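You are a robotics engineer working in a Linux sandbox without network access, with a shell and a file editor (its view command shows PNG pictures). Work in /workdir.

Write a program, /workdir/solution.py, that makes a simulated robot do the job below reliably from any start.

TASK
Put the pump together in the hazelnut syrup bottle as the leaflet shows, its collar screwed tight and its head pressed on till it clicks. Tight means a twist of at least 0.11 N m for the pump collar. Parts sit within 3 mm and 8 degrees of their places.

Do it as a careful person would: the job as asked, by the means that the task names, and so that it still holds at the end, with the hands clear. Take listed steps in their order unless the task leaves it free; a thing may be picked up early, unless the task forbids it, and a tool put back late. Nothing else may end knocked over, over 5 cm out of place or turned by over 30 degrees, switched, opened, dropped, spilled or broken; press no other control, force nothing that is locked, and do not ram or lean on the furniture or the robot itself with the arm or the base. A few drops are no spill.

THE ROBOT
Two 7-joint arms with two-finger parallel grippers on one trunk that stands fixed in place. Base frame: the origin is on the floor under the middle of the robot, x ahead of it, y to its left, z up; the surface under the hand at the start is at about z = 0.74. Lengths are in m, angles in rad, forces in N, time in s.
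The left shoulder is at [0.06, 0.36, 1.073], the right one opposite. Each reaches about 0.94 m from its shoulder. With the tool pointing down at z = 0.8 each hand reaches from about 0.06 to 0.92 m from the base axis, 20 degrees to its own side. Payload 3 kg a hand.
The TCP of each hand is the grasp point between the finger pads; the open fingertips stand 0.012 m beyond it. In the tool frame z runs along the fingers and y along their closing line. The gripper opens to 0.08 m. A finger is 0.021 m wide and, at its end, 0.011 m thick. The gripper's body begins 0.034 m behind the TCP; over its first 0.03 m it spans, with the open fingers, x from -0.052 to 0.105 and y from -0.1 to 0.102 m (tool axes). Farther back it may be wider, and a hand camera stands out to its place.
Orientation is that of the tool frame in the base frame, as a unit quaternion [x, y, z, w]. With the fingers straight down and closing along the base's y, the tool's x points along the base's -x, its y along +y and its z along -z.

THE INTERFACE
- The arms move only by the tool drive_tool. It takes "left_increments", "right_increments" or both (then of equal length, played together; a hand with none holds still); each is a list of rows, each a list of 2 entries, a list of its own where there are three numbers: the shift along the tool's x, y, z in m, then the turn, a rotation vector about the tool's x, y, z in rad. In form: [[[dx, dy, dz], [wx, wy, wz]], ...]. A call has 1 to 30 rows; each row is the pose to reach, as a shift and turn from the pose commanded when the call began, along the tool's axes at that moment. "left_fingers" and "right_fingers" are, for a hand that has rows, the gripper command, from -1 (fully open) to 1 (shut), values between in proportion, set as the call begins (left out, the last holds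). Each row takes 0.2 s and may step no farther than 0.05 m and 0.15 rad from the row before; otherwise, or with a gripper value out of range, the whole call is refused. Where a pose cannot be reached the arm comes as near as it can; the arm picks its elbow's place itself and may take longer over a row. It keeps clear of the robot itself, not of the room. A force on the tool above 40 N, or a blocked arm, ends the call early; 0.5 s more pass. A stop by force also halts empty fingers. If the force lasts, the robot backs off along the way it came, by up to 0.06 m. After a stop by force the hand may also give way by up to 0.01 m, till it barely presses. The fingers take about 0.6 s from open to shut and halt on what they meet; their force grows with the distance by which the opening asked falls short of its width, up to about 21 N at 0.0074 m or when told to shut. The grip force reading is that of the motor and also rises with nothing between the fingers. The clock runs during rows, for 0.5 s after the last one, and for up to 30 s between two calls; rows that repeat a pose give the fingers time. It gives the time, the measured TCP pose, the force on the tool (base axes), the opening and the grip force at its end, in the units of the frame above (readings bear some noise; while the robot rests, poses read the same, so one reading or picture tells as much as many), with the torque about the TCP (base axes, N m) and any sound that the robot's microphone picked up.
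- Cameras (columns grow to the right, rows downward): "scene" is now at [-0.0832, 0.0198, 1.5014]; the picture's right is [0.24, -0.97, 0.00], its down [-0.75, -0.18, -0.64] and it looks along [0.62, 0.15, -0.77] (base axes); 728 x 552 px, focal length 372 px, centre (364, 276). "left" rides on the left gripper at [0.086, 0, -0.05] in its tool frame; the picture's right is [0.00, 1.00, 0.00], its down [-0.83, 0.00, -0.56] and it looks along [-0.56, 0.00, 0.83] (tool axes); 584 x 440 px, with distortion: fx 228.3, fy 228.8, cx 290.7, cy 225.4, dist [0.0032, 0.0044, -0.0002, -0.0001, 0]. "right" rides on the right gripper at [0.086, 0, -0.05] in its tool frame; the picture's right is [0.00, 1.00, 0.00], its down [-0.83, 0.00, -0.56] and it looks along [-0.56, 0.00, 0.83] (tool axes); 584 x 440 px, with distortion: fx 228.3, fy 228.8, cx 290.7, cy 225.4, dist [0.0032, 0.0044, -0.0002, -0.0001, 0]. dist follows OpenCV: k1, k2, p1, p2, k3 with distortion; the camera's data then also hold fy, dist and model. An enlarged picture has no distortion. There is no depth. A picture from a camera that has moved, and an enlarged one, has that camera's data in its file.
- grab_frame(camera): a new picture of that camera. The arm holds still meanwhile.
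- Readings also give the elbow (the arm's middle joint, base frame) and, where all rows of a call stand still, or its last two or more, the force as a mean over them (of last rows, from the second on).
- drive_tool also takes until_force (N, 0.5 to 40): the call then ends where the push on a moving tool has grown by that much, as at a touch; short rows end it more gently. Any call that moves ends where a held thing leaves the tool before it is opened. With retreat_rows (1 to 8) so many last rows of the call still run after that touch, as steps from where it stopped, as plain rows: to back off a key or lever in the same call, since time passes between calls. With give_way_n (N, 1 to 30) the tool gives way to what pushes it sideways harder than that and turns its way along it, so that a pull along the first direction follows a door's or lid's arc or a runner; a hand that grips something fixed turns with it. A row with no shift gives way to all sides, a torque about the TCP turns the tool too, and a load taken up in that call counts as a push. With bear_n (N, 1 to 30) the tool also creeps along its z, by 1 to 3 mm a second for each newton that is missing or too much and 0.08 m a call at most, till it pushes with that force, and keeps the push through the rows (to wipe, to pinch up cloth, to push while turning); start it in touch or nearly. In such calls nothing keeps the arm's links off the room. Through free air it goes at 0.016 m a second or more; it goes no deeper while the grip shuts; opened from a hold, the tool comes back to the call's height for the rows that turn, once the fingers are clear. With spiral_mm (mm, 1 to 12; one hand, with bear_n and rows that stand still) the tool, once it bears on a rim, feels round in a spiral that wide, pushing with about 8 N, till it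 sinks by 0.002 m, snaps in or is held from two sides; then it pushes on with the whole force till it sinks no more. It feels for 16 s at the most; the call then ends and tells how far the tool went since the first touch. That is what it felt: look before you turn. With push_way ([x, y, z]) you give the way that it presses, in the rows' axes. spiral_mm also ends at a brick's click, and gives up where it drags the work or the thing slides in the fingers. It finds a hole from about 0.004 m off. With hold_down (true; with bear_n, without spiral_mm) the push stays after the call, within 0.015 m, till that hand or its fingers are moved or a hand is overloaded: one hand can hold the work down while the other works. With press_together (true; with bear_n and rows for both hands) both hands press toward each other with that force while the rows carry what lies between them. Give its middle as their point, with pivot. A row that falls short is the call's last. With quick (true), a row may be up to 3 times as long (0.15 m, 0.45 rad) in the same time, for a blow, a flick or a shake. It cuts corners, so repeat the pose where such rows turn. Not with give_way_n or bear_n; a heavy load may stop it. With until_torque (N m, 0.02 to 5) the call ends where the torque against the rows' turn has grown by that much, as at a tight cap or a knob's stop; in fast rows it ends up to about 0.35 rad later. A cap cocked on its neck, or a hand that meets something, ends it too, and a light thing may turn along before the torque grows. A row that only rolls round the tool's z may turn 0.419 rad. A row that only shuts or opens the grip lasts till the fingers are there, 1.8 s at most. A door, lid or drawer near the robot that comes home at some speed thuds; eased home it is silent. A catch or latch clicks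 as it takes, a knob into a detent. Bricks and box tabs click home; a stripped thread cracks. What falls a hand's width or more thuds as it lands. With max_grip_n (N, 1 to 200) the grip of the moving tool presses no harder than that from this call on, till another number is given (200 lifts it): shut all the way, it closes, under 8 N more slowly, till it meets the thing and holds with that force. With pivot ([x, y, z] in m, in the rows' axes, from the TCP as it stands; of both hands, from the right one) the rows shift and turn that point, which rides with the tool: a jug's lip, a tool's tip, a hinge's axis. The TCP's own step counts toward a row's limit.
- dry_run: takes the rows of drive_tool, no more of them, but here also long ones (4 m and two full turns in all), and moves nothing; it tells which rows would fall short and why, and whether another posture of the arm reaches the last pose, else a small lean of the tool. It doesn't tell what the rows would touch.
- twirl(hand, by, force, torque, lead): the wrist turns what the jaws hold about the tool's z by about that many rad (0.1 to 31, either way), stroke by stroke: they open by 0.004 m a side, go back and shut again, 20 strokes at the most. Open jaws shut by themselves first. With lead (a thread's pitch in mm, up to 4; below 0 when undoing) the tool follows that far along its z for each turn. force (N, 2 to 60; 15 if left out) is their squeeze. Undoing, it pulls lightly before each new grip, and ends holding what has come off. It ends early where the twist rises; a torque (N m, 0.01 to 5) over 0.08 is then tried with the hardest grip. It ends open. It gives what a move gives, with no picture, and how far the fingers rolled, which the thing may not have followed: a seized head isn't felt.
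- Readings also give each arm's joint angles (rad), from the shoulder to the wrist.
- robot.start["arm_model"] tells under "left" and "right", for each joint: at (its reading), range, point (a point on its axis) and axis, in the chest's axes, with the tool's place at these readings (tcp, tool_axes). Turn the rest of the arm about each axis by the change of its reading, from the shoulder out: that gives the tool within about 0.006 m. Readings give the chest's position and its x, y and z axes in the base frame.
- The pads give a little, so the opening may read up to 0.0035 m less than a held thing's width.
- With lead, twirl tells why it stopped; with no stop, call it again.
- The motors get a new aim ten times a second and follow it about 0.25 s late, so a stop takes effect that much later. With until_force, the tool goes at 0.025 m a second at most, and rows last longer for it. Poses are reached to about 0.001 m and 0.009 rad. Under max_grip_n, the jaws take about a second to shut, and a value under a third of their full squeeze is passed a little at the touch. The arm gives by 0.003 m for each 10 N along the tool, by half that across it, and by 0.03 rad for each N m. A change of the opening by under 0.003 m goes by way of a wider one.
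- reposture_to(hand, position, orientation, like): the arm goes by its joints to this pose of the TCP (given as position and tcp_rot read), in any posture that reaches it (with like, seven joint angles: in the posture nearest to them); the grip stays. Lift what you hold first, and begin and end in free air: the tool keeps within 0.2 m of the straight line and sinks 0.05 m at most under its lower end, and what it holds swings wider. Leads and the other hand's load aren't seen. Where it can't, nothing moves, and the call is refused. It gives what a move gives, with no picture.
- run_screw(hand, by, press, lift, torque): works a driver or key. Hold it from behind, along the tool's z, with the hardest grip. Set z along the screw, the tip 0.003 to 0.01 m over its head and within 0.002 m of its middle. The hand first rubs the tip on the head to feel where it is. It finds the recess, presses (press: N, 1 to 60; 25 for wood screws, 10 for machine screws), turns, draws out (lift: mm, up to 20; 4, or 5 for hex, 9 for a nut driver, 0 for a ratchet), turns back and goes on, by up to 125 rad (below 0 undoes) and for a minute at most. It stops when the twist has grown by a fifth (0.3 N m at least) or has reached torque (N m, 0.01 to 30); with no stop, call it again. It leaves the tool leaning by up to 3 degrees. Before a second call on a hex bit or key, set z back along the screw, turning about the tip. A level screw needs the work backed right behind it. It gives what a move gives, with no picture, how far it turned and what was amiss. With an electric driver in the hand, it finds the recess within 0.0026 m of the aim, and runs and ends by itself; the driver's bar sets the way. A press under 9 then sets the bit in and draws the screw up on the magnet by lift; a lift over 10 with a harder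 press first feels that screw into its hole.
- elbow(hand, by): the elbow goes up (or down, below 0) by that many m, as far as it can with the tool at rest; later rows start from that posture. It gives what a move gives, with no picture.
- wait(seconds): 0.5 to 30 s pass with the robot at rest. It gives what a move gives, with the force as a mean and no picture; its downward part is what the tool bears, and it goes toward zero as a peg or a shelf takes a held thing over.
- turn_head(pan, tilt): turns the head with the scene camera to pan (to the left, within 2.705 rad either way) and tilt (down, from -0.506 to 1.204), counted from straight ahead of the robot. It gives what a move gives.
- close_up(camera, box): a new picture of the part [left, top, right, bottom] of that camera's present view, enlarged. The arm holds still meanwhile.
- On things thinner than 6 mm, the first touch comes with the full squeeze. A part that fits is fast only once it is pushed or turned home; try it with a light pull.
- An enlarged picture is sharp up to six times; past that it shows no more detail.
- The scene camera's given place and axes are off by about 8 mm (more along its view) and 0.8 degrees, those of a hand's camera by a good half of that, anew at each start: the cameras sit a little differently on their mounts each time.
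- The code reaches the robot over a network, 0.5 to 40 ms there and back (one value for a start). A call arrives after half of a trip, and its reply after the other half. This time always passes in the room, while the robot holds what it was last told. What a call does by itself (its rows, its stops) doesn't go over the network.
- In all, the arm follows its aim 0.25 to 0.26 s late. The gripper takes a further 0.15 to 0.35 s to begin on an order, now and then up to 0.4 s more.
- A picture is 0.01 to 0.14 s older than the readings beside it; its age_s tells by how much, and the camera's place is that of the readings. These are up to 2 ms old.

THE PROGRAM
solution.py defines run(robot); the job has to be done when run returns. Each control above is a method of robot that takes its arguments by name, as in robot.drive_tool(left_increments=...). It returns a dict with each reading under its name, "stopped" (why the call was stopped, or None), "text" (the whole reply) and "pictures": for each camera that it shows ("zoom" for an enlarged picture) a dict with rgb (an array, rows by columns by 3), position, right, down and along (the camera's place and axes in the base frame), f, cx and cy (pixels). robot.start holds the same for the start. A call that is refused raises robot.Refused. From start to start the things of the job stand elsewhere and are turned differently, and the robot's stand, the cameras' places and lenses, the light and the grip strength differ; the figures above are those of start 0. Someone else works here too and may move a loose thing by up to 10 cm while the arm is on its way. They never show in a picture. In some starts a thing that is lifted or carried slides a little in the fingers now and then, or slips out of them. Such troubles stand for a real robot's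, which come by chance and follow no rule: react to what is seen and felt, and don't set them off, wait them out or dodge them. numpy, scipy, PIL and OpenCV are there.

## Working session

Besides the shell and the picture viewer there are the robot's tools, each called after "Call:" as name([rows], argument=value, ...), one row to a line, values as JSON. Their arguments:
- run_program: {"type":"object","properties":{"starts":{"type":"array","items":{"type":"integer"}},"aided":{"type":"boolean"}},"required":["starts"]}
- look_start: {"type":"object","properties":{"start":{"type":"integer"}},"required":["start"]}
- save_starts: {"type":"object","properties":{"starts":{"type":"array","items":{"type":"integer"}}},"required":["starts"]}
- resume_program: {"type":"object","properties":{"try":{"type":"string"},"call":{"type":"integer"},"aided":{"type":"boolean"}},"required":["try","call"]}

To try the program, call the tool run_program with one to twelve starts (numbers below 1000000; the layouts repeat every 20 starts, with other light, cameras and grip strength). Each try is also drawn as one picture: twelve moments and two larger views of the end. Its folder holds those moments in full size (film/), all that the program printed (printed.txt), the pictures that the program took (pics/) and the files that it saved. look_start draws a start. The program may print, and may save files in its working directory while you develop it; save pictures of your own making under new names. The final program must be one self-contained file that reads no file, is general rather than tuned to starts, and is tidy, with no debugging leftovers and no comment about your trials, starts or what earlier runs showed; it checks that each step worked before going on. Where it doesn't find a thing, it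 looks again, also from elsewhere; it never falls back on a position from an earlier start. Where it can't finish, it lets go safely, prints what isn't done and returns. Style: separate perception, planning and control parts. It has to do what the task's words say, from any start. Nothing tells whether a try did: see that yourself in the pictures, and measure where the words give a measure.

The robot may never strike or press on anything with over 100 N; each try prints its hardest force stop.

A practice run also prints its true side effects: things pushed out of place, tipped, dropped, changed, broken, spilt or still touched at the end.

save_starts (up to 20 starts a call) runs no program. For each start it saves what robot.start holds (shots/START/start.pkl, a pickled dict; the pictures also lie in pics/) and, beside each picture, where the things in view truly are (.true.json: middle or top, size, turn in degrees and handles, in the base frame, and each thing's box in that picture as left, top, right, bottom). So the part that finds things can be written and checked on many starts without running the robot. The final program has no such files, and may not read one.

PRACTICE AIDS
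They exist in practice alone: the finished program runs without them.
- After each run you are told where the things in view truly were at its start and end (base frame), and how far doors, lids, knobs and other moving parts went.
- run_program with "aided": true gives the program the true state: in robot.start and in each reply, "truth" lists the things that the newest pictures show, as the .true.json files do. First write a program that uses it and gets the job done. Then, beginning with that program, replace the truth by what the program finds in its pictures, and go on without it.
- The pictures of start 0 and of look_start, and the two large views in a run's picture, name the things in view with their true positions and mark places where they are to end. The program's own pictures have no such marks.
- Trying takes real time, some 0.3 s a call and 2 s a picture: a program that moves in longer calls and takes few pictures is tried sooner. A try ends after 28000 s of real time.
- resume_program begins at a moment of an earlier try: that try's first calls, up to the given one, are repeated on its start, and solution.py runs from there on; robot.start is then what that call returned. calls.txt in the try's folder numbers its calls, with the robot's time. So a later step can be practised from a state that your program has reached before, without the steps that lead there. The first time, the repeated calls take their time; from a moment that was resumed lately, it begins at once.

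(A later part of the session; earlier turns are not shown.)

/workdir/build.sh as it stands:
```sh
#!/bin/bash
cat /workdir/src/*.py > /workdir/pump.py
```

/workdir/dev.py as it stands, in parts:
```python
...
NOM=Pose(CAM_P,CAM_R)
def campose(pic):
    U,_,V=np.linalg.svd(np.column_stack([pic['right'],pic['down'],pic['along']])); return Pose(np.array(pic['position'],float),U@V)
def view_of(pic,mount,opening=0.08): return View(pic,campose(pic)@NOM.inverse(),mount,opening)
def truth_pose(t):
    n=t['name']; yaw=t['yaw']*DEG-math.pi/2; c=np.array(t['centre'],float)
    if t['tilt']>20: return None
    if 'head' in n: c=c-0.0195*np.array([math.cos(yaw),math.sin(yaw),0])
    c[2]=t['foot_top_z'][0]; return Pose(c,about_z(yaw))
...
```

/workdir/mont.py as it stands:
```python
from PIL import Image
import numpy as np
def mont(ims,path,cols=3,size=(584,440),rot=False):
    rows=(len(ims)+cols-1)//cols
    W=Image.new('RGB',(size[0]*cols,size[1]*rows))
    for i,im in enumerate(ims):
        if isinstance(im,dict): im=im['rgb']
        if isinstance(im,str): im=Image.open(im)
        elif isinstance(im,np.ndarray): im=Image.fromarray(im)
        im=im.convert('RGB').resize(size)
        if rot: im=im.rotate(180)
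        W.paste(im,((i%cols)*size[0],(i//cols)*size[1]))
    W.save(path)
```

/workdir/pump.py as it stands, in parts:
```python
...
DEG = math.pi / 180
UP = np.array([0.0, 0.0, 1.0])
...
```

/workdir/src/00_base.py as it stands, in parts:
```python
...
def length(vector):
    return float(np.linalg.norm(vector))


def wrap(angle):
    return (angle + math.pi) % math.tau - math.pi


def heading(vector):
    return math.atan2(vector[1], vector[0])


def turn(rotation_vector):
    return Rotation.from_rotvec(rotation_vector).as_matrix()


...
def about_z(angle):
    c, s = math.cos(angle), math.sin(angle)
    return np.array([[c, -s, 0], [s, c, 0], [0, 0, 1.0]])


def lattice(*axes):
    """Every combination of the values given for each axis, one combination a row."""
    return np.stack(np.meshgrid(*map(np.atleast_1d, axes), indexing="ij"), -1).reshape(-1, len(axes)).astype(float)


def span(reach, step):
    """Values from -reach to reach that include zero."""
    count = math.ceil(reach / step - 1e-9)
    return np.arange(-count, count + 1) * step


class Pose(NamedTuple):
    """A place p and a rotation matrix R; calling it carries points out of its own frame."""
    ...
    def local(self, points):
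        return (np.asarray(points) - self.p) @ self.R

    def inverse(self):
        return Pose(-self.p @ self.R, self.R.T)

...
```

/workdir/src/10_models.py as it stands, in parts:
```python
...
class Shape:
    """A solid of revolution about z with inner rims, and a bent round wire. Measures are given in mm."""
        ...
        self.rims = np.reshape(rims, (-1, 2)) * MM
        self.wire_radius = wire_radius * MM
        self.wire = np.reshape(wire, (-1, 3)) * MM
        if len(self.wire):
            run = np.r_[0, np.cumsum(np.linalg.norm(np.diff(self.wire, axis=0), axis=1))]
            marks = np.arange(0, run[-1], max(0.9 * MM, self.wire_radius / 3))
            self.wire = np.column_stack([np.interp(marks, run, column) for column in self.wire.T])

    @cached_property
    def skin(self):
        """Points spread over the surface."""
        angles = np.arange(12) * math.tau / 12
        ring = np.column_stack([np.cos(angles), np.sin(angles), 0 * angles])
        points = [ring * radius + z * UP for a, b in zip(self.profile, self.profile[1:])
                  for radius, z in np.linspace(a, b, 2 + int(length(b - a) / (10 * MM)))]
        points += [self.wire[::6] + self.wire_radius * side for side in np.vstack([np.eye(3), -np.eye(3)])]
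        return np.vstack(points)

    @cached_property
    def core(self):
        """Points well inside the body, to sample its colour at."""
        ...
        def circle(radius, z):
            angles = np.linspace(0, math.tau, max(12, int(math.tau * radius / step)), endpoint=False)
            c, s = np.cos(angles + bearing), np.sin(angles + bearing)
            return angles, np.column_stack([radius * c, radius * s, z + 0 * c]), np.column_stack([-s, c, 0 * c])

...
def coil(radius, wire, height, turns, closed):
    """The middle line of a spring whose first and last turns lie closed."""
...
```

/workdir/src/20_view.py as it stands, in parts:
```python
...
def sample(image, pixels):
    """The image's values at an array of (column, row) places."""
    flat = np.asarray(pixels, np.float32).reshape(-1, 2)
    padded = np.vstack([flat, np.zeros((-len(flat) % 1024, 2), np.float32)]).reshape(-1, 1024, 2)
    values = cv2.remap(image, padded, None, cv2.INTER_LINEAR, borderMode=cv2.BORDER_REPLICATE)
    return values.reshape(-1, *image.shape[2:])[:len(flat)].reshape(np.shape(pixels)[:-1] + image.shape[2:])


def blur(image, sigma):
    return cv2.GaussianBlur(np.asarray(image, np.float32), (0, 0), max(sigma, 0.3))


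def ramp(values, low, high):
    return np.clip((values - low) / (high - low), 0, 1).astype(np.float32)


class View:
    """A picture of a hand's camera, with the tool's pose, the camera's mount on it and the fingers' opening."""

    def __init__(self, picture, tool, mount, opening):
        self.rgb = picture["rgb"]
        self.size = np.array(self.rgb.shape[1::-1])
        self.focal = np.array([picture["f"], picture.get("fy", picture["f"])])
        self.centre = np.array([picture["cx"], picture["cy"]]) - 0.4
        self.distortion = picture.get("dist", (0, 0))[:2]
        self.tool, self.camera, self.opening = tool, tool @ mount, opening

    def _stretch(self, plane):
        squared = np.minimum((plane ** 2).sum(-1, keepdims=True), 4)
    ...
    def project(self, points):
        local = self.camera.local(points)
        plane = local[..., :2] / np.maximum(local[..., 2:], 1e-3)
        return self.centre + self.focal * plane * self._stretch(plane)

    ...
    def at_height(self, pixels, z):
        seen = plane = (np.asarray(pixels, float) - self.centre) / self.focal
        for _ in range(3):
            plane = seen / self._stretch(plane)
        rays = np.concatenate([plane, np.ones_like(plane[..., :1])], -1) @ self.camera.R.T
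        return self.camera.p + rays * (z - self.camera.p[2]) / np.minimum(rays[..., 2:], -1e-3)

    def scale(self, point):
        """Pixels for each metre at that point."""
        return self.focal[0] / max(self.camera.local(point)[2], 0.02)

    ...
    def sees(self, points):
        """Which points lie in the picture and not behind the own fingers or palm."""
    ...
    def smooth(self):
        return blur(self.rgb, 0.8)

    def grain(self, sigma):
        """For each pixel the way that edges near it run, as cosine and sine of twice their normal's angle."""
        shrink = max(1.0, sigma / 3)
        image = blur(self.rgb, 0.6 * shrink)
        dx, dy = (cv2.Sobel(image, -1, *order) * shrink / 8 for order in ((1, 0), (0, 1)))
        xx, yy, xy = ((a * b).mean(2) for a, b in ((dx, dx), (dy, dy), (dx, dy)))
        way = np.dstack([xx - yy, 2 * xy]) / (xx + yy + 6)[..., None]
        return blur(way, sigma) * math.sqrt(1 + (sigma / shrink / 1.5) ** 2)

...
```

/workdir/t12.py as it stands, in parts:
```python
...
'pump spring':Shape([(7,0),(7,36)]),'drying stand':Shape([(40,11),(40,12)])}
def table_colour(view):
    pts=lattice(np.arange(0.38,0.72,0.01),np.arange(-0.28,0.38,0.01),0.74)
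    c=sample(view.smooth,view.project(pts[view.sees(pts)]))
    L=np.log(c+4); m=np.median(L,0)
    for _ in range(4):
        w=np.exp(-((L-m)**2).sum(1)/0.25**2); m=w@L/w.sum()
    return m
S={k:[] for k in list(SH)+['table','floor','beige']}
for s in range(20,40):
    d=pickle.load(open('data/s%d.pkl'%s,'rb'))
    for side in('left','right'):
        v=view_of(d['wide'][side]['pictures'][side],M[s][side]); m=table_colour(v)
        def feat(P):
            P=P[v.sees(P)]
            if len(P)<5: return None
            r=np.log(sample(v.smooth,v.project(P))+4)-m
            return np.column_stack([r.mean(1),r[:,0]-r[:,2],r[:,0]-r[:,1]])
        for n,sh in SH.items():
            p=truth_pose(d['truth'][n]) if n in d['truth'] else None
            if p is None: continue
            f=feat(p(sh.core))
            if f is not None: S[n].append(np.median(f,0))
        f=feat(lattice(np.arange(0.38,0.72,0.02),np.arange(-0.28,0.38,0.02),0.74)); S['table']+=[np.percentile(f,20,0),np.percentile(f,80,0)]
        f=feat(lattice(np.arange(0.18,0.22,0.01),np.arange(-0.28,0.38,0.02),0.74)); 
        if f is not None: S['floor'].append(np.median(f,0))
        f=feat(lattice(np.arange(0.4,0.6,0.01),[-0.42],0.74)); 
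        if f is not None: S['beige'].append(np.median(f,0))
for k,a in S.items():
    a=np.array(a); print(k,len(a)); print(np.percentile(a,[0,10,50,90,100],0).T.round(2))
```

```bash
cd /workdir; grep -n "def zoom_at" -A14 lib.py; cat >> src/10_models.py <<'E'

def frame_wire(corners):
    return np.array([*corners, corners[0]], float)


class Grip(NamedTuple):
    """Fingers that come from one end of a part may reach as far as this height on it, where it is this wide."""
    limit: float
    width: float


@dataclass(frozen=True, eq=False)
class Thing:
    """Something to find. It rests at one of the tilts; spins is how many of its turns look different upright."""
    name: str
    shape: Shape
    tone: str
    tilts: tuple = (0,)
    spins: int = 1


@dataclass(frozen=True, eq=False, kw_only=True)
class Part(Thing):
    """A part of the pump. Its foot ends at the seat; the fingers stay over the rim; both count from the table."""
    seat: float
    rim: float
    from_top: Grip
    from_side: Grip = None
    from_foot: Grip = None


TABLE = 0.74
STAND_HEIGHT = 0.012
THREAD_PITCH = 0.003
THREAD_DEPTH = 0.009
LABEL_HALF_ANGLE = 70 * DEG

LEAFLET = Thing("leaflet", Shape(wire=frame_wire([(0, -210, 0), (0, 210, 0), (153, 210, 265), (153, -210, 265)])), "pale")
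STAND = Thing("drying stand", Shape([(9, 12), (9, 67)], wire=frame_wire(
    [(-27, -36, 12), (183, -36, 12), (183, 36, 12), (-27, 36, 12)])), "pale")
BOTTLE = Thing("bottle", Shape(
    [(26.85, 0), (29.5, 3.1), (29.5, 101), (27.3, 111.3), (17, 124), (14.3, 128.5), (13.95, 128.5), (13.95, 145.5)],
    rims=[(12.2, 145.5)]), "amber")

BARREL = Part("barrel", Shape(
    [(2.9, 0), (2.9, 79.2), (3.5, 79.2), (10.35, 88.35), (10.35, 134.85), (13.2, 134.85), (13.2, 136.7),
     (10.35, 136.7), (10.35, 146)], rims=[(9.1, 146)]), "ivory", tilts=(0, 86.5),
    seat=0.011, rim=0.146, from_top=Grip(0.1367, 0.0207), from_side=Grip(0.111, 0.0207))
SPRING = Part("spring", Shape(wire=coil(6.75, 1.4, 36.1, 11, 0.8), wire_radius=0.7), "wiry", tilts=(0, 90), spins=4,
              seat=0.103, rim=0.157, from_top=Grip(0.0205, 0.0149), from_side=Grip(0.0185, 0.0149))
PLUNGER = Part("plunger", Shape(
    [(6.65, 0), (7.8, 1.15), (7.8, 13.8), (7, 14), (4.9, 14), (4.9, 52.3), (3.65, 54)]), "blue", tilts=(0, 94.3),
    seat=0.139, rim=0.157, from_top=Grip(0.034, 0.0098), from_side=Grip(0.028, 0.0098))
COLLAR = Part("collar", Shape(
    [(18.1, 0), (18.1, 17.8), (15.6, 19.8), (14.35, 19.8), (14.35, 30.8), (12.75, 33)],
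    rims=[(5.6, 33), (15, 0)]), "dark", tilts=(0, 180, 90), seat=0.131, rim=0.146,
    from_top=Grip(0.0198, 0.0287), from_side=Grip(0.0198, 0.0287), from_foot=Grip(0.013, 0.0362))
HEAD = Part("head", Shape(
    [(8.5, 0), (8.5, 11.7), (13.4, 11.7), (15, 13.3), (15, 23), (12.8, 25.5)], rims=[(5.2, 0)],
    wire=[(14, 0, 18.8), (44, 0, 18.5), (48.3, 0, 16), (51.1, 0, 9)], wire_radius=3.8), "dark",
    tilts=(0, 180, 90, -90), spins=24, seat=0.180, rim=0.164,
    from_top=Grip(0.009, 0.030), from_foot=Grip(0.0117, 0.017))
PARTS = (BARREL, SPRING, PLUNGER, COLLAR, HEAD)

E
cat > src/25_find.py <<'E'

# ======================================================================================
# Perception: finding things on the table
# ======================================================================================

CELL = 0.005
CELLS_X, CELLS_Y = np.arange(0.15, 1.05, CELL), np.arange(-0.5, 0.5, CELL)
WORK_AREA = np.array([[0.18, -0.42], [0.88, 0.42]])


def tones(view):
    """How much each pixel looks like each kind of thing, judged against the table's own colour."""
    colour = np.log(view.smooth + 4)
    spots = lattice(np.arange(0.38, 0.72, 0.01), np.arange(-0.28, 0.38, 0.01), TABLE)
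    spots = spots[view.sees(spots)]
    samples = sample(colour, view.project(spots)) if len(spots) > 30 else colour[::8, ::8].reshape(-1, 3)
    table = np.median(samples, 0)
    for _ in range(4):
        weights = np.exp(-((samples - table) ** 2).sum(1) / 0.25 ** 2) + 1e-9
        table = weights @ samples / weights.sum()
    colour = (colour - table).astype(np.float32)
    bright, warm = colour.mean(2), colour[..., 0] - colour[..., 2]
    size = view.scale(view.at_height(view.size / 2, TABLE)) * 0.004
    dx, dy = (cv2.Sobel(bright, -1, *order) * size / 8 for order in ((1, 0), (0, 1)))
    xx, yy, xy = (blur(a * b, size) for a, b in ((dx, dx), (dy, dy), (dx, dy)))
    speckle = np.sqrt(np.maximum((xx + yy) / 2 - np.hypot((xx - yy) / 2, xy), 0))
    return {"pale": ramp(bright, 0.15, 0.35) * ramp(-warm, -0.3, -0.2),
            "amber": ramp(warm, 0.22, 0.38) * ramp(-bright, -0.2, 0),
            "ivory": ramp(warm, 0.07, 0.14) * ramp(-warm, -0.32, -0.24) * ramp(bright, -0.3, -0.1),
            "blue": ramp(-warm, 0.25, 0.55),
            "dark": ramp(-bright, 0.25, 0.55) * ramp(-np.abs(warm), -0.25, -0.12),
            "wiry": speckle / (speckle + 0.04)}


def pattern(thing):
    """Points of the thing that should show its tone, and points round it that should not."""
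    if thing is LEAFLET:
        inner = lattice([0.01, 0.03, 0.06], np.linspace(-0.2, 0.2, 11), 0)
        inner[:, 2] = inner[:, 0] * math.tan(60 * DEG)
        return inner, np.vstack([lattice(-0.012, np.linspace(-0.2, 0.2, 11), 0),
                                 lattice([0.0, 0.01, 0.02], [-0.22, 0.22], 0)])
    if thing is STAND:
        along = np.linspace(-0.02, 0.176, 9)
        return (lattice(along, [-0.029, 0.029], STAND_HEIGHT),
                np.vstack([lattice(along, [-0.046, 0.046], STAND_HEIGHT),
                           lattice([-0.037, 0.193], span(0.03, 0.015), STAND_HEIGHT)]))
    angles = np.arange(12) * math.tau / 12
    ring = np.column_stack([np.cos(angles), np.sin(angles), 0 * angles])
    if thing is BOTTLE:
        return np.vstack([0.018 * ring[::3] + z * UP for z in (0.01, 0.05, 0.095, 0.115)]), 0.05 * ring
    inner, outer = (0.004, 0.024) if thing is SPRING else (0.007, 0.032)
    return inner * ring[::2] + 0.014 * UP, outer * ring + 0.014 * UP


def sweep(layers, inner, outer, yaws, outer_weight):
    """Scores each table cell for the pattern; layers are (view, tone, mask). Gives the best score and its yaw."""
    planes = {}
    for z in np.unique(np.r_[inner[:, 2], outer[:, 2]]):
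        points, plane = lattice(CELLS_X, CELLS_Y, TABLE + z), 0
        for view, tone, mask in layers:
            pixels = view.project(points)
            seen = view.sees(points) * sample(mask, pixels)
            plane = plane + np.column_stack([sample(tone, pixels) * seen, seen])
        planes[z] = np.pad(plane.reshape(len(CELLS_X), len(CELLS_Y), 2), ((50, 50), (50, 50), (0, 0))).astype(np.float32)

    def mean(points):
        total = sum(planes[z][i:i + len(CELLS_X), j:j + len(CELLS_Y)]
                    for (i, j), z in zip(np.rint(points[:, :2] / CELL).astype(int) + 50, points[:, 2]))
        return total[..., 0] / np.maximum(total[..., 1], 0.6 * len(points))

    scores = np.array([mean(inner @ about_z(yaw).T) - outer_weight * mean(outer @ about_z(yaw).T) for yaw in yaws])
    return scores.max(0), np.asarray(yaws)[scores.argmax(0)]


def clear_of(view, known):
    """A mask of the pixels that none of the known things, given with their poses, covers."""
    mask = np.ones(view.rgb.shape[:2], np.float32)
    for thing, pose in known.items():
        points = thing.shape.skin
        if thing is STAND:
            continue
        if thing is BARREL:
            points = points[points[:, 2] > 0.08]
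        pixels = np.clip(view.project(pose(points)), -5000, 5000).astype(np.int32)
        hull = cv2.convexHull(pixels)
        cv2.fillConvexPoly(mask, hull, 0)
        cv2.polylines(mask, [hull], True, 0, max(1, round(0.008 * view.scale(pose.p))))
    return mask


def seeds(thing, views, known, count):
    """The likeliest places of the thing in the views, best first, as (score, pose on the table)."""
    layers = [(view, view.tones[thing.tone], clear_of(view, known)) for view in views]
    yaws = {LEAFLET: span(30 * DEG, 2 * DEG), STAND: span(90 * DEG, 3 * DEG) - math.pi / 2}.get(thing, [0.0])
    small = isinstance(thing, Part)
    score, yaw = sweep(layers, *pattern(thing), yaws, 1.5 if small else 1.0)
    places = lattice(CELLS_X, CELLS_Y, TABLE).reshape(*score.shape, 3)
    if thing is LEAFLET:
        score[np.abs(places[..., 1]) > 0.35] = -1
    else:
        score[((places[..., :2] < WORK_AREA[0]) | (places[..., :2] > WORK_AREA[1])).any(-1)] = -1
    found = []
    while len(found) < count and score.max() > 0.02:
        cell = np.unravel_index(score.argmax(), score.shape)
        found.append((float(score[cell]), Pose(places[cell], about_z(yaw[cell]))))
        score[np.linalg.norm(places - places[cell], axis=-1) < 0.028] = -1
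    return found


def resting(thing, rotation, place, level):
    """The thing's pose at that rotation with its middle over the place and its lowest point on the level."""
    middle, lowest = rotation @ thing.shape.middle, (thing.shape.skin @ rotation[2]).min()
    return Pose(np.array([place[0] - middle[0], place[1] - middle[1], level - lowest]), rotation)


def rest_rotations(thing):
    for tilt in thing.tilts:
        count = thing.spins if tilt % 180 == 0 else 24
        for yaw in np.arange(count) * math.tau / count:
            yield about_z(yaw) @ turn([tilt * DEG, 0, 0])

E
python - <<'E'
import re
s=open('/workdir/src/20_view.py').read()
s=s.replace('''    def grain(self, sigma):''','''    @cached_property
    def tones(self):
        return tones(self)

    def grain(self, sigma):''')
open('/workdir/src/20_view.py','w').write(s)
E
cat >> dev.py <<'E'

M=pickle.load(open('/workdir/data/mounts.pkl','rb'))
NAMES={BOTTLE:'hazelnut syrup bottle',STAND:'drying stand',BARREL:'pump barrel',SPRING:'pump spring',PLUNGER:'pump plunger',COLLAR:'pump collar',HEAD:'pump head',LEAFLET:'pump leaflet'}
def load(s): return pickle.load(open('/workdir/data/s%d.pkl'%s,'rb'))
def true_pose(thing,T):
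    t=T[NAMES[thing]]; c=np.array(t['centre'],float); yaw=t['yaw']*DEG; z=t['foot_top_z'][0]
    if thing is LEAFLET: return Pose(c,about_z(yaw))
    if thing is STAND: R=about_z(yaw); return Pose(np.r_[c[:2],z]-R[:,0]*0.078,R)
    if t['tilt']<20: return truth_pose(t)
    if t['tilt']>160:
        R=about_z(yaw+math.pi/2)@turn([math.pi,0,0]); return Pose(np.r_[c[:2],t['foot_top_z'][1]]-(0.0195*R[:,0] if thing is HEAD else 0),R)
    return Pose(c,np.eye(3)*np.nan)
E
cat > t13.py <<'E'
from dev import *
for s in range(20,40):
    d=load(s); T=d['truth']; t0=time.time()
    V=[view_of(d['wide'][side]['pictures'][side],M[s][side]) for side in('left','right')]
    known={}; out=[]
    for th in (LEAFLET,STAND,BOTTLE):
        sd=seeds(th,V,known,2); known[th]=sd[0][1]
        if NAMES[th] in T:
            tp=true_pose(th,T); e=tp.local(sd[0][1].p)*1000
            out.append('%s %.2f/%.2f e(%.0f,%.0f) %.0f'%(th.name[:4],sd[0][0],sd[1][0] if len(sd)>1 else 0,e[0],e[1],wrap(heading(sd[0][1].R[:,0])-heading(tp.R[:,0]))/DEG if th is not BOTTLE else 0))
    known[BARREL]=true_pose(BARREL,T)
    for th in (PLUNGER,COLLAR,HEAD,SPRING):
        tp=true_pose(th,T); r=[]
        for v in V:
            sd=seeds(th,[v],known,8); dist=[length((p.p-tp.p)[:2]) for _,p in sd]
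            k=int(np.argmin(dist)) if sd else 0
            r.append('%d:%.2f:%.0f'%(k,sd[k][0],dist[k]*1000) if sd and dist[k]<0.035 else '--')
        if not np.isnan(tp.R).any(): known[th]=tp
        out.append(th.name[:4]+' '+' '.join(r))
    print(s,' | '.join(out),'%.1fs'%(time.time()-t0))
print(T.get('pump leaflet'))
E
./build.sh; python t13.py
```

```text
36:def zoom_at(robot,cam,pic,P,size):
37-    c=project(pic,P); d=(np.asarray(P)-pic['position'])@pic['along']
38-    H,W=pic['rgb'].shape[:2]
39-    h=max(size*pic['f']/d/2,H/12); w=h*W/H
40-    u=min(max(c[0],w),W-w); v=min(max(c[1],h),H-h)
41-    return robot.close_up(camera=cam,box=[int(u-w),int(v-h),int(u+w),int(v+h)])['pictures']['zoom']
42-CAMP=np.array([0.086,0,-0.05]); CAMA=np.array([-0.5617,0,0.8274])
43-def frame(z,x):
44-    z=np.array(z,float); z/=np.linalg.norm(z); x=np.array(x,float); x-=z*(x@z); x/=np.linalg.norm(x)
45-    return np.stack([x,np.cross(z,x),z],1)
46-def repo(A,p,R,like=None):
47-    kw={} if like is None else {'like':list(map(float,like))}
48-    r=A.robot.reposture_to(hand=A.side,position=list(map(float,p)),orientation=list(map(float,Rot.from_matrix(R).as_quat())),**kw)
49-    A.st['r']=r; A.p=np.array(p,float); A.R=R; return r
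50-from vis import View,coarse_mount,calibrate
20 leaf 0.85/0.81 e(3,-114) 90 | dryi 0.97/0.78 e(1,-1) -2 | bott 0.52/0.34 e(-1,4) 0 | plun 0:0.76:3 -- | coll 0:1.00:6 0:0.95:4 | head 0:0.85:7 0:0.76:14 | spri -- -- 1.4s
21 leaf 0.92/0.84 e(-5,-115) 90 | dryi 0.96/0.75 e(-0,-1) 1 | bott 0.67/0.45 e(-5,2) 0 | plun 1:0.54:15 0:0.86:15 | coll 1:0.78:12 0:0.99:6 | head 0:0.77:13 0:0.96:2 | spri -- -- 1.4s
22 leaf 0.86/0.84 e(-8,-114) 91 | dryi 0.98/0.74 e(2,-0) -2 | bott 0.75/0.57 e(-2,-6) 0 | plun 0:0.92:5 2:0.52:13 | coll 1:0.75:3 1:0.89:6 | head 0:0.99:7 0:0.91:7 | spri -- -- 1.6s
23 leaf 0.86/0.84 e(-9,-101) 86 | dryi 0.97/0.71 e(3,-4) 2 | bott 0.79/0.56 e(3,-2) 0 | plun 0:0.99:5 0:0.80:2 | coll 0:1.00:17 1:0.98:2 | head 0:0.91:7 0:1.00:7 | spri 3:0.45:12 3:0.45:3 1.3s
24 leaf 0.89/0.83 e(-4,-113) 89 | dryi 0.96/0.69 e(3,0) 0 | bott 0.64/0.41 e(-0,5) 0 | plun 0:0.83:1 0:0.87:1 | coll 1:0.87:4 1:0.86:13 | head 0:0.96:4 0:0.98:4 | spri -- -- 1.4s
25 leaf 0.87/0.85 e(3,-115) 90 | dryi 0.79/0.61 e(3,-4) 1 | bott 0.73/0.54 e(0,2) 0 | plun 0:0.85:3 0:0.86:5 | coll 0:1.00:5 2:0.80:6 | head 0:0.90:8 0:0.85:1 | spri -- -- 1.3s
26 leaf 0.88/0.78 e(7,-112) 92 | dryi 0.97/0.71 e(1,-5) 2 | bott 0.58/0.42 e(-1,1) 0 | plun 0:0.91:5 0:0.86:1 | coll 0:1.00:8 1:0.84:11 | head 0:0.86:16 0:0.91:15 | spri 0:0.59:2 6:0.42:12 1.3s
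27 dryi 0.92/0.70 e(-0,1) -3 | bott 0.68/0.51 e(0,10) 0 | plun 0:0.82:1 0:0.82:6 | coll 1:0.99:2 0:1.00:2 | head 0:1.00:13 0:1.00:16 | spri -- -- 1.3s
28 leaf 0.88/0.79 e(-10,-111) 90 | dryi 0.99/0.68 e(3,-3) 2 | bott 0.66/0.51 e(-7,6) 0 | plun 0:0.77:2 0:0.80:3 | coll 1:0.93:11 2:0.75:20 | head 0:0.99:8 0:0.96:7 | spri -- -- 1.3s
29 leaf 0.90/0.83 e(6,-111) 92 | dryi 0.97/0.70 e(-7,0) -1 | bott 0.74/0.50 e(-3,-3) 0 | plun 0:0.80:7 0:0.77:2 | coll 0:1.00:4 2:0.75:22 | head 0:0.88:6 -- | spri -- -- 1.6s
30 leaf 0.89/0.82 e(11,-109) 92 | dryi 0.97/0.71 e(1,-0) -1 | bott 0.64/0.43 e(-5,-2) 0 | plun 0:0.60:2 0:0.87:3 | coll 0:0.84:5 0:1.00:5 | head 0:0.82:10 0:0.93:7 | spri 6:0.39:6 6:0.44:5 1.3s
31 leaf 0.88/0.81 e(-1,-110) 90 | dryi 0.97/0.73 e(-3,3) -2 | bott 0.64/0.42 e(3,0) 0 | plun 0:0.81:2 0:0.69:6 | coll 0:1.00:6 0:0.96:21 | head 0:0.88:5 0:0.96:10 | spri -- -- 1.3s
32 leaf 0.89/0.78 e(9,-111) 92 | dryi 0.98/0.72 e(-1,-6) 1 | bott 0.76/0.53 e(-0,-5) 0 | plun 0:0.90:4 0:0.85:4 | coll 0:0.95:8 0:0.94:15 | head 0:0.88:7 0:0.88:7 | spri 0:0.56:3 0:0.48:21 1.3s
33 leaf 0.87/0.83 e(-8,-102) 88 | dryi 0.99/0.72 e(-1,4) -2 | bott 0.58/0.45 e(-11,1) 0 | plun 0:0.79:7 0:0.76:4 | coll 0:1.00:2 1:0.80:7 | head 0:0.93:10 0:1.00:3 | spri 7:0.40:26 7:0.39:13 1.2s
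34 dryi 0.96/0.73 e(3,3) 0 | bott 0.67/0.47 e(-4,2) 0 | plun 0:0.91:2 0:0.81:2 | coll 2:0.74:19 1:0.82:2 | head 0:0.95:12 0:0.88:10 | spri -- -- 1.2s
35 leaf 0.87/0.85 e(3,-113) 91 | dryi 0.91/0.68 e(-3,1) -2 | bott 0.78/0.48 e(-2,3) 0 | plun 0:0.62:19 0:0.75:9 | coll 0:1.00:5 2:0.72:16 | head 0:0.92:9 0:0.88:6 | spri 4:0.38:14 3:0.41:13 1.2s
36 leaf 0.91/0.85 e(0,-117) 90 | dryi 0.99/0.69 e(2,1) -2 | bott 0.82/0.47 e(-6,2) 0 | plun 0:0.84:5 0:0.77:3 | coll 0:1.00:3 0:1.00:5 | head 0:0.92:3 0:0.99:6 | spri -- -- 1.3s
37 leaf 0.86/0.79 e(4,-112) 91 | dryi 0.96/0.73 e(-3,-2) 1 | bott 0.64/0.49 e(2,3) 0 | plun 0:0.73:4 0:0.88:7 | coll 0:1.00:4 0:0.99:1 | head 0:0.80:8 0:0.87:8 | spri -- -- 1.2s
38 dryi 0.97/0.75 e(1,4) -4 | bott 0.60/0.47 e(11,4) 0 | plun 0:0.78:2 0:0.74:2 | coll 2:0.75:14 0:0.98:13 | head 0:0.81:7 0:0.96:8 | spri -- 7:0.37:18 1.2s
39 leaf 0.90/0.84 e(0,-111) 90 | dryi 0.97/0.67 e(4,2) -1 | bott 0.70/0.40 e(-1,1) 0 | plun 0:0.56:11 0:0.70:9 | coll 1:0.96:4 0:0.96:3 | head 0:0.97:8 0:0.91:9 | spri -- -- 1.3s
{'name': 'pump leaflet', 'centre': [0.778, -0.013, 0.873], 'size': [0.42, 0.193, 0.265], 'yaw': -76.0, 'tilt': 0, 'foot_top_z': [0.74, 1.005]}
```

```bash
cd /workdir; cat > t14.py <<'E'
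from dev import *
ims=[]
for s in (20,29,37):
    d=load(s); T=d['truth']
    V=[view_of(d['wide'][side]['pictures'][side],M[s][side]) for side in('left','right')]
    known={LEAFLET:seeds(LEAFLET,V,{},1)[0][1]}
    for th in (STAND,BOTTLE,BARREL,PLUNGER,COLLAR,HEAD): known[th]=true_pose(th,T)
    for v in V+[view_of(d['tiles']['left'][3]['pictures']['zoom'],M[s]['left'])]:
        im=v.rgb.copy(); m=clear_of(v,known); im[m==0]//=2
        im[...,0]=np.maximum(im[...,0],(v.tones['wiry']*400).clip(0,255).astype(np.uint8))
        for k,(sc,p) in enumerate(seeds(SPRING,[v],known,8)):
            u=v.project(p.p+0.014*UP).astype(int); cv2.circle(im,tuple(map(int,u)),9,(255,255,0),1)
        u=v.project(np.array(T['pump spring']['centre'])).astype(int); cv2.circle(im,tuple(map(int,u)),14,(0,255,0),1)
        ims.append(im)
mont(ims,'pics/a.png',cols=3,rot=True)
E
python t14.py
```

```text
(no output)
```

View /workdir/pics/a.png

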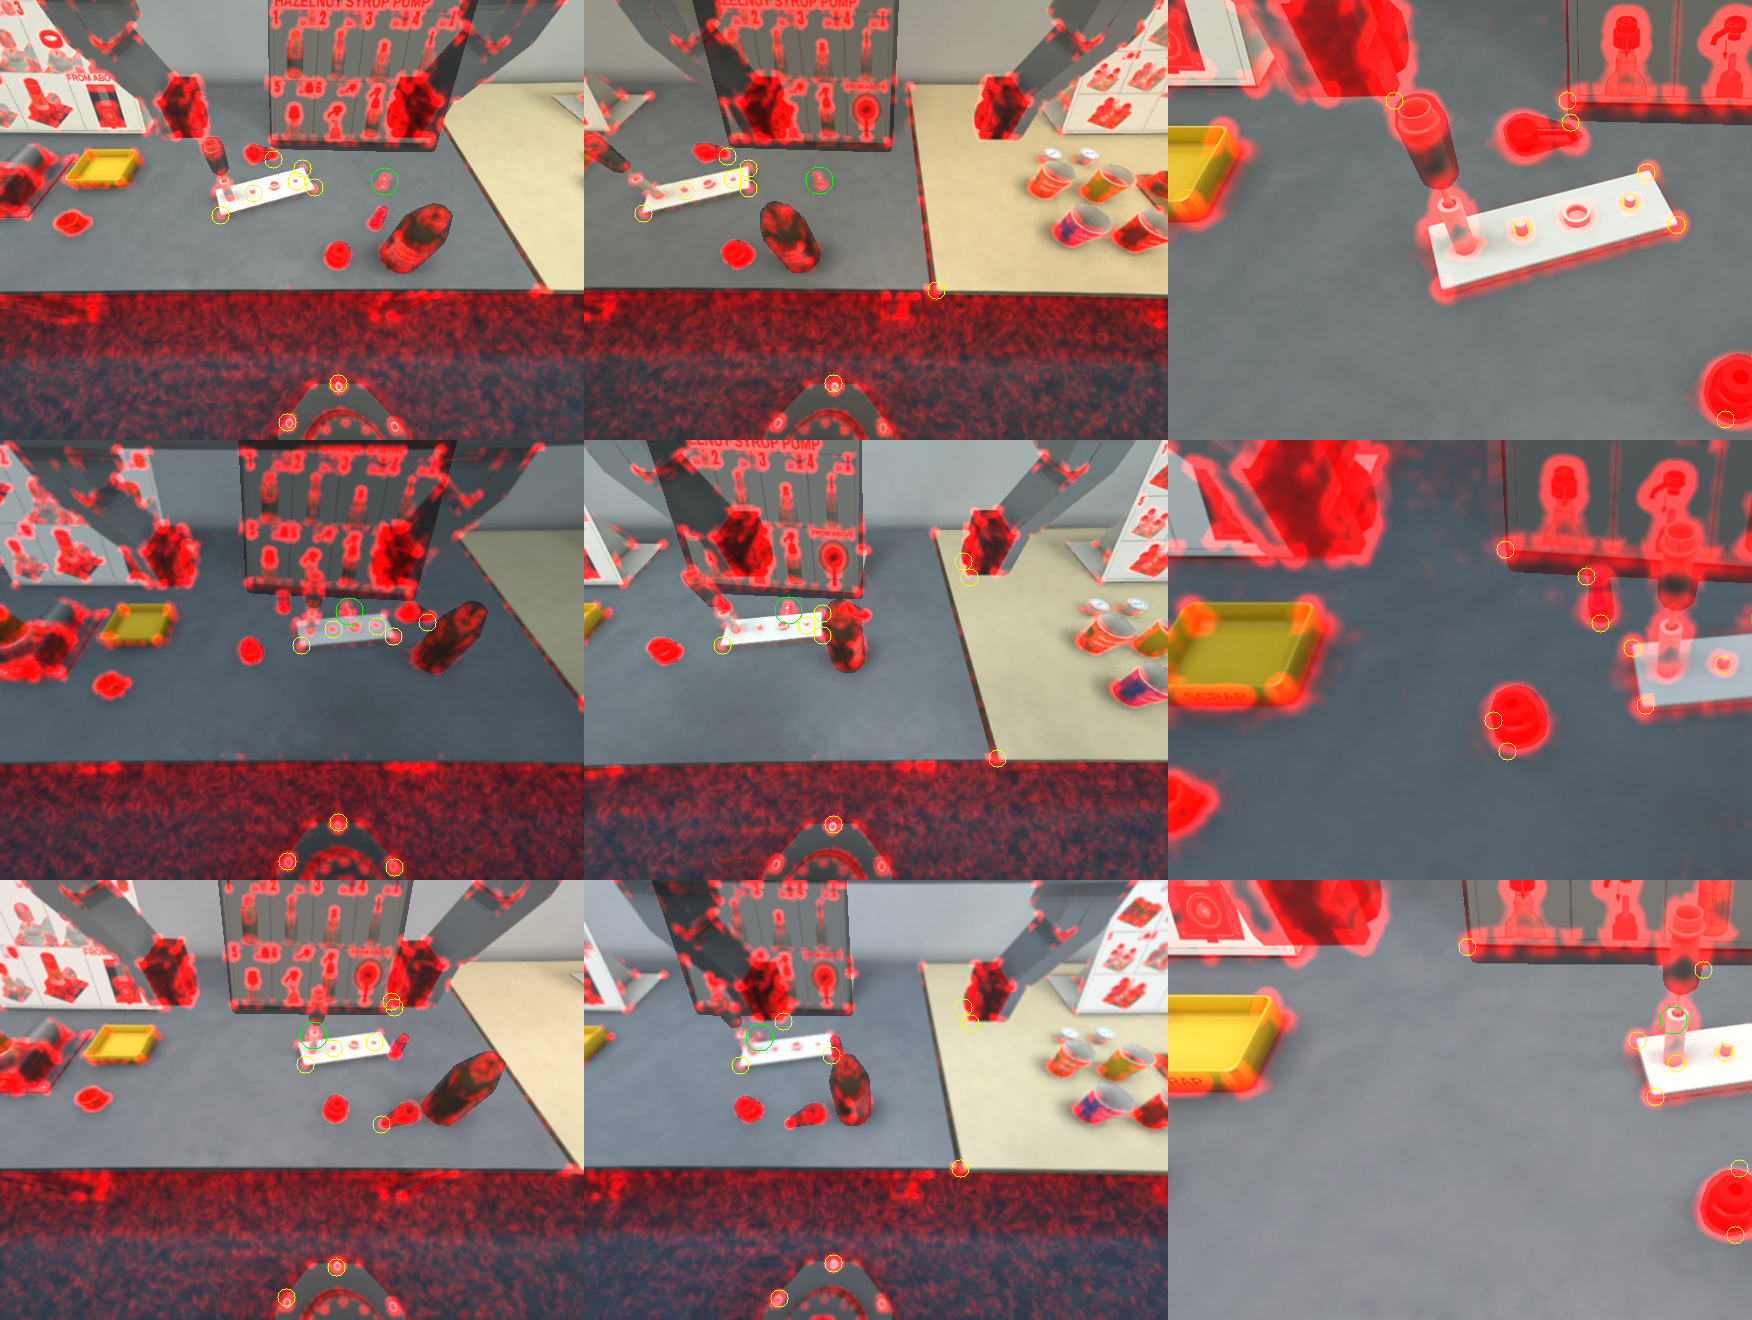

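```bash
cd /workdir; python - <<'E'
s=open('/workdir/src/20_view.py').read()
s=s.replace('''    @cached_property
    def tones(self):
        return tones(self)

''','''    @cached_property
    def tones(self):
        return tones(self)

''')
s=s.replace('''    def __init__(self, picture, tool, mount, opening):
        self.rgb = picture["rgb"]''','''    def __init__(self, picture, tool, mount, opening, whole=None):
        self.rgb, self.whole = picture["rgb"], whole''')
s=s.replace('''    """A picture of a hand's camera, with the tool's pose, the camera's mount on it and the fingers' opening."""''',
'''    """A picture of a hand's camera, with the tool's pose, the camera's mount on it and the fingers' opening.

    An enlarged picture may name the whole one that it is a part of, to judge its colours by.
    """''')
open('/workdir/src/20_view.py','w').write(s)
s=open('/workdir/src/25_find.py').read()
a=s.index('def tones(view)'); b=s.index('def pattern(')
s=s[:a]+'''def table_colour(view):
    """The logarithm of the table's colour in this picture."""
    if view.whole is not None:
        pixels = lattice(*(np.arange(8, size - 8, 12) for size in view.size))
        there = sample(view.whole.smooth, view.whole.project(view.at_height(pixels, TABLE)))
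        return table_colour(view.whole) + np.median(np.log((sample(view.smooth, pixels) + 4) / (there + 4)), 0)
    spots = lattice(np.arange(0.38, 0.72, 0.01), np.arange(-0.28, 0.38, 0.01), TABLE)
    spots = spots[view.sees(spots)]
    samples = sample(view.smooth, view.project(spots)) if len(spots) > 30 else view.smooth[::8, ::8].reshape(-1, 3)
    samples = np.log(samples + 4)
    colour = np.median(samples, 0)
    for _ in range(4):
        weights = np.exp(-((samples - colour) ** 2).sum(1) / 0.25 ** 2) + 1e-9
        colour = weights @ samples / weights.sum()
    return colour


def tones(view):
    """How much each pixel looks like each kind of thing, judged against the table."""
    colour = (np.log(view.smooth + 4) - table_colour(view)).astype(np.float32)
    bright, warm = colour.mean(2), colour[..., 0] - colour[..., 2]
    patch = 0.003 * view.scale(view.at_height(view.size / 2, TABLE))
    dx, dy = (cv2.Sobel(bright, -1, *order) / 8 for order in ((1, 0), (0, 1)))
    xx, yy, xy = (blur(a * b, patch) for a, b in ((dx, dx), (dy, dy), (dx, dy)))
    crossing = np.sqrt(np.maximum((xx + yy) / 2 - np.hypot((xx - yy) / 2, xy), 0))
    busy = blur(ramp(np.hypot(dx, dy), 0.015, 0.05), patch)
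    return {"pale": ramp(bright, 0.15, 0.35) * ramp(-warm, -0.3, -0.2),
            "amber": ramp(warm, 0.22, 0.38) * ramp(-bright, -0.2, 0),
            "ivory": ramp(warm, 0.07, 0.14) * ramp(-warm, -0.32, -0.24) * ramp(bright, -0.3, -0.1),
            "blue": ramp(-warm, 0.25, 0.55),
            "dark": ramp(-bright, 0.25, 0.55) * ramp(-np.abs(warm), -0.25, -0.12),
            "wiry": busy * ramp(crossing, 0.006, 0.025) * ramp(-blur(bright, patch), -0.35, -0.15)}


'''+s[b:]
s=s.replace("WORK_AREA = np.array([[0.18, -0.42], [0.88, 0.42]])","WORK_AREA = np.array([[0.22, -0.42], [0.88, 0.42]])")
open('/workdir/src/25_find.py','w').write(s)
s=open('/workdir/dev.py').read()
s=s.replace("def view_of(pic,mount,opening=0.08): return View(pic,campose(pic)@NOM.inverse(),mount,opening)","def view_of(pic,mount,opening=0.08,whole=None): return View(pic,campose(pic)@NOM.inverse(),mount,opening,whole)")
open('/workdir/dev.py','w').write(s)
E
./build.sh; cat > t14.py <<'E'
from dev import *
for s in range(20,40):
    d=load(s); T=d['truth']
    V={side:view_of(d['wide'][side]['pictures'][side],M[s][side]) for side in('left','right')}
    known={LEAFLET:seeds(LEAFLET,list(V.values()),{},1)[0][1]}
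    for th in (STAND,BOTTLE,BARREL,PLUNGER,COLLAR,HEAD):
        p=true_pose(th,T)
        if not np.isnan(p.R).any(): known[th]=p
    c=np.array(T['pump spring']['centre']); out=[]
    for side,v in V.items():
        def rank(v):
            sd=seeds(SPRING,[v],known,10); dist=[length((p.p-c)[:2]) for _,p in sd]
            hit=[k for k,x in enumerate(dist) if x<0.025]; false=max([sc for (sc,_),x in zip(sd,dist) if x>0.035]+[0])
            return ('%d:%.2f:%2.0f'%(hit[0],sd[hit[0]][0],dist[hit[0]]*1000) if hit else '   --    '),false
        Z={n:view_of(z,M[s][side],whole=v) for n,z in d['zoom'][side].items()}
        out.append('wide %s f%.2f zoom %s f%.2f'%(*rank(v),rank(Z['pump spring'])[0],max(rank(z)[1] for z in Z.values())))
    print(s,' | '.join(out))
E
python t14.py
```

```text
20 wide 6:0.70:14 f0.80 zoom 0:0.71: 7 f0.66 | wide 8:0.68:16 f0.92 zoom 0:0.67:13 f0.72
21 wide 0:0.79: 4 f0.70 zoom 0:0.69: 1 f0.70 | wide 3:0.77:18 f0.90 zoom 0:0.73: 7 f0.88
22 wide 2:0.72: 4 f0.77 zoom 0:0.72: 4 f0.55 | wide 2:0.80:13 f0.88 zoom 0:0.76: 8 f0.70
23 wide 1:0.86: 7 f0.88 zoom 0:0.79: 7 f0.65 | wide 0:0.89: 3 f0.80 zoom 0:0.81: 3 f0.69
24 wide 3:0.78: 8 f0.86 zoom 0:0.84: 4 f0.63 | wide 3:0.82:15 f0.85 zoom 0:0.79: 4 f0.63
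25 wide 7:0.61:13 f0.87 zoom 0:0.64: 6 f0.65 | wide    --     f0.87 zoom 0:0.73:17 f0.61
26 wide 0:0.98: 4 f0.62 zoom 0:0.70: 2 f0.56 | wide 0:0.76:12 f0.71 zoom 0:0.74: 7 f0.63
27 wide 2:0.82: 3 f0.84 zoom 0:0.73: 3 f0.65 | wide 1:0.84: 2 f0.85 zoom 0:0.83: 2 f0.62
28 wide 3:0.72:15 f0.84 zoom 0:0.66: 9 f0.65 | wide 8:0.64:25 f0.85 zoom 0:0.68:14 f0.68
29 wide 4:0.69:21 f0.87 zoom 0:0.77:10 f0.57 | wide 5:0.72: 8 f0.90 zoom 0:0.82: 4 f0.64
30 wide 0:0.81: 3 f0.79 zoom 0:0.81: 3 f0.65 | wide 0:0.81: 2 f0.75 zoom 0:0.82: 2 f0.65
31 wide 5:0.73: 6 f0.94 zoom 0:0.74: 1 f0.66 | wide 6:0.67: 1 f0.85 zoom 0:0.72: 1 f0.65
32 wide 0:0.95: 3 f0.89 zoom 0:0.72: 3 f0.59 | wide 6:0.79:11 f0.87 zoom 0:0.76: 4 f0.54
33 wide 3:0.73:19 f0.89 zoom 0:0.69:14 f0.67 | wide 1:0.88: 4 f0.89 zoom 0:0.69: 8 f0.60
34 wide    --     f0.88 zoom 0:0.71: 9 f0.61 | wide 7:0.73:19 f0.89 zoom 0:0.72: 8 f0.56
35 wide 1:0.79:10 f0.81 zoom 0:0.80: 3 f0.54 | wide 1:0.81: 6 f0.84 zoom 0:0.81: 2 f0.63
36 wide 3:0.71: 8 f0.86 zoom 0:0.72: 4 f0.65 | wide 6:0.74: 8 f0.91 zoom 0:0.72:14 f0.57
37 wide 8:0.59:23 f0.78 zoom 0:0.56:13 f0.62 | wide    --     f0.94 zoom 0:0.65: 2 f0.69
38 wide 7:0.77:20 f0.88 zoom 0:0.76: 9 f0.72 | wide 1:0.80: 4 f0.88 zoom 0:0.65: 9 f0.63
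39 wide 2:0.74: 9 f0.82 zoom 0:0.66: 9 f0.70 | wide 7:0.64:18 f0.85 zoom 1:0.59: 3 f0.72
```

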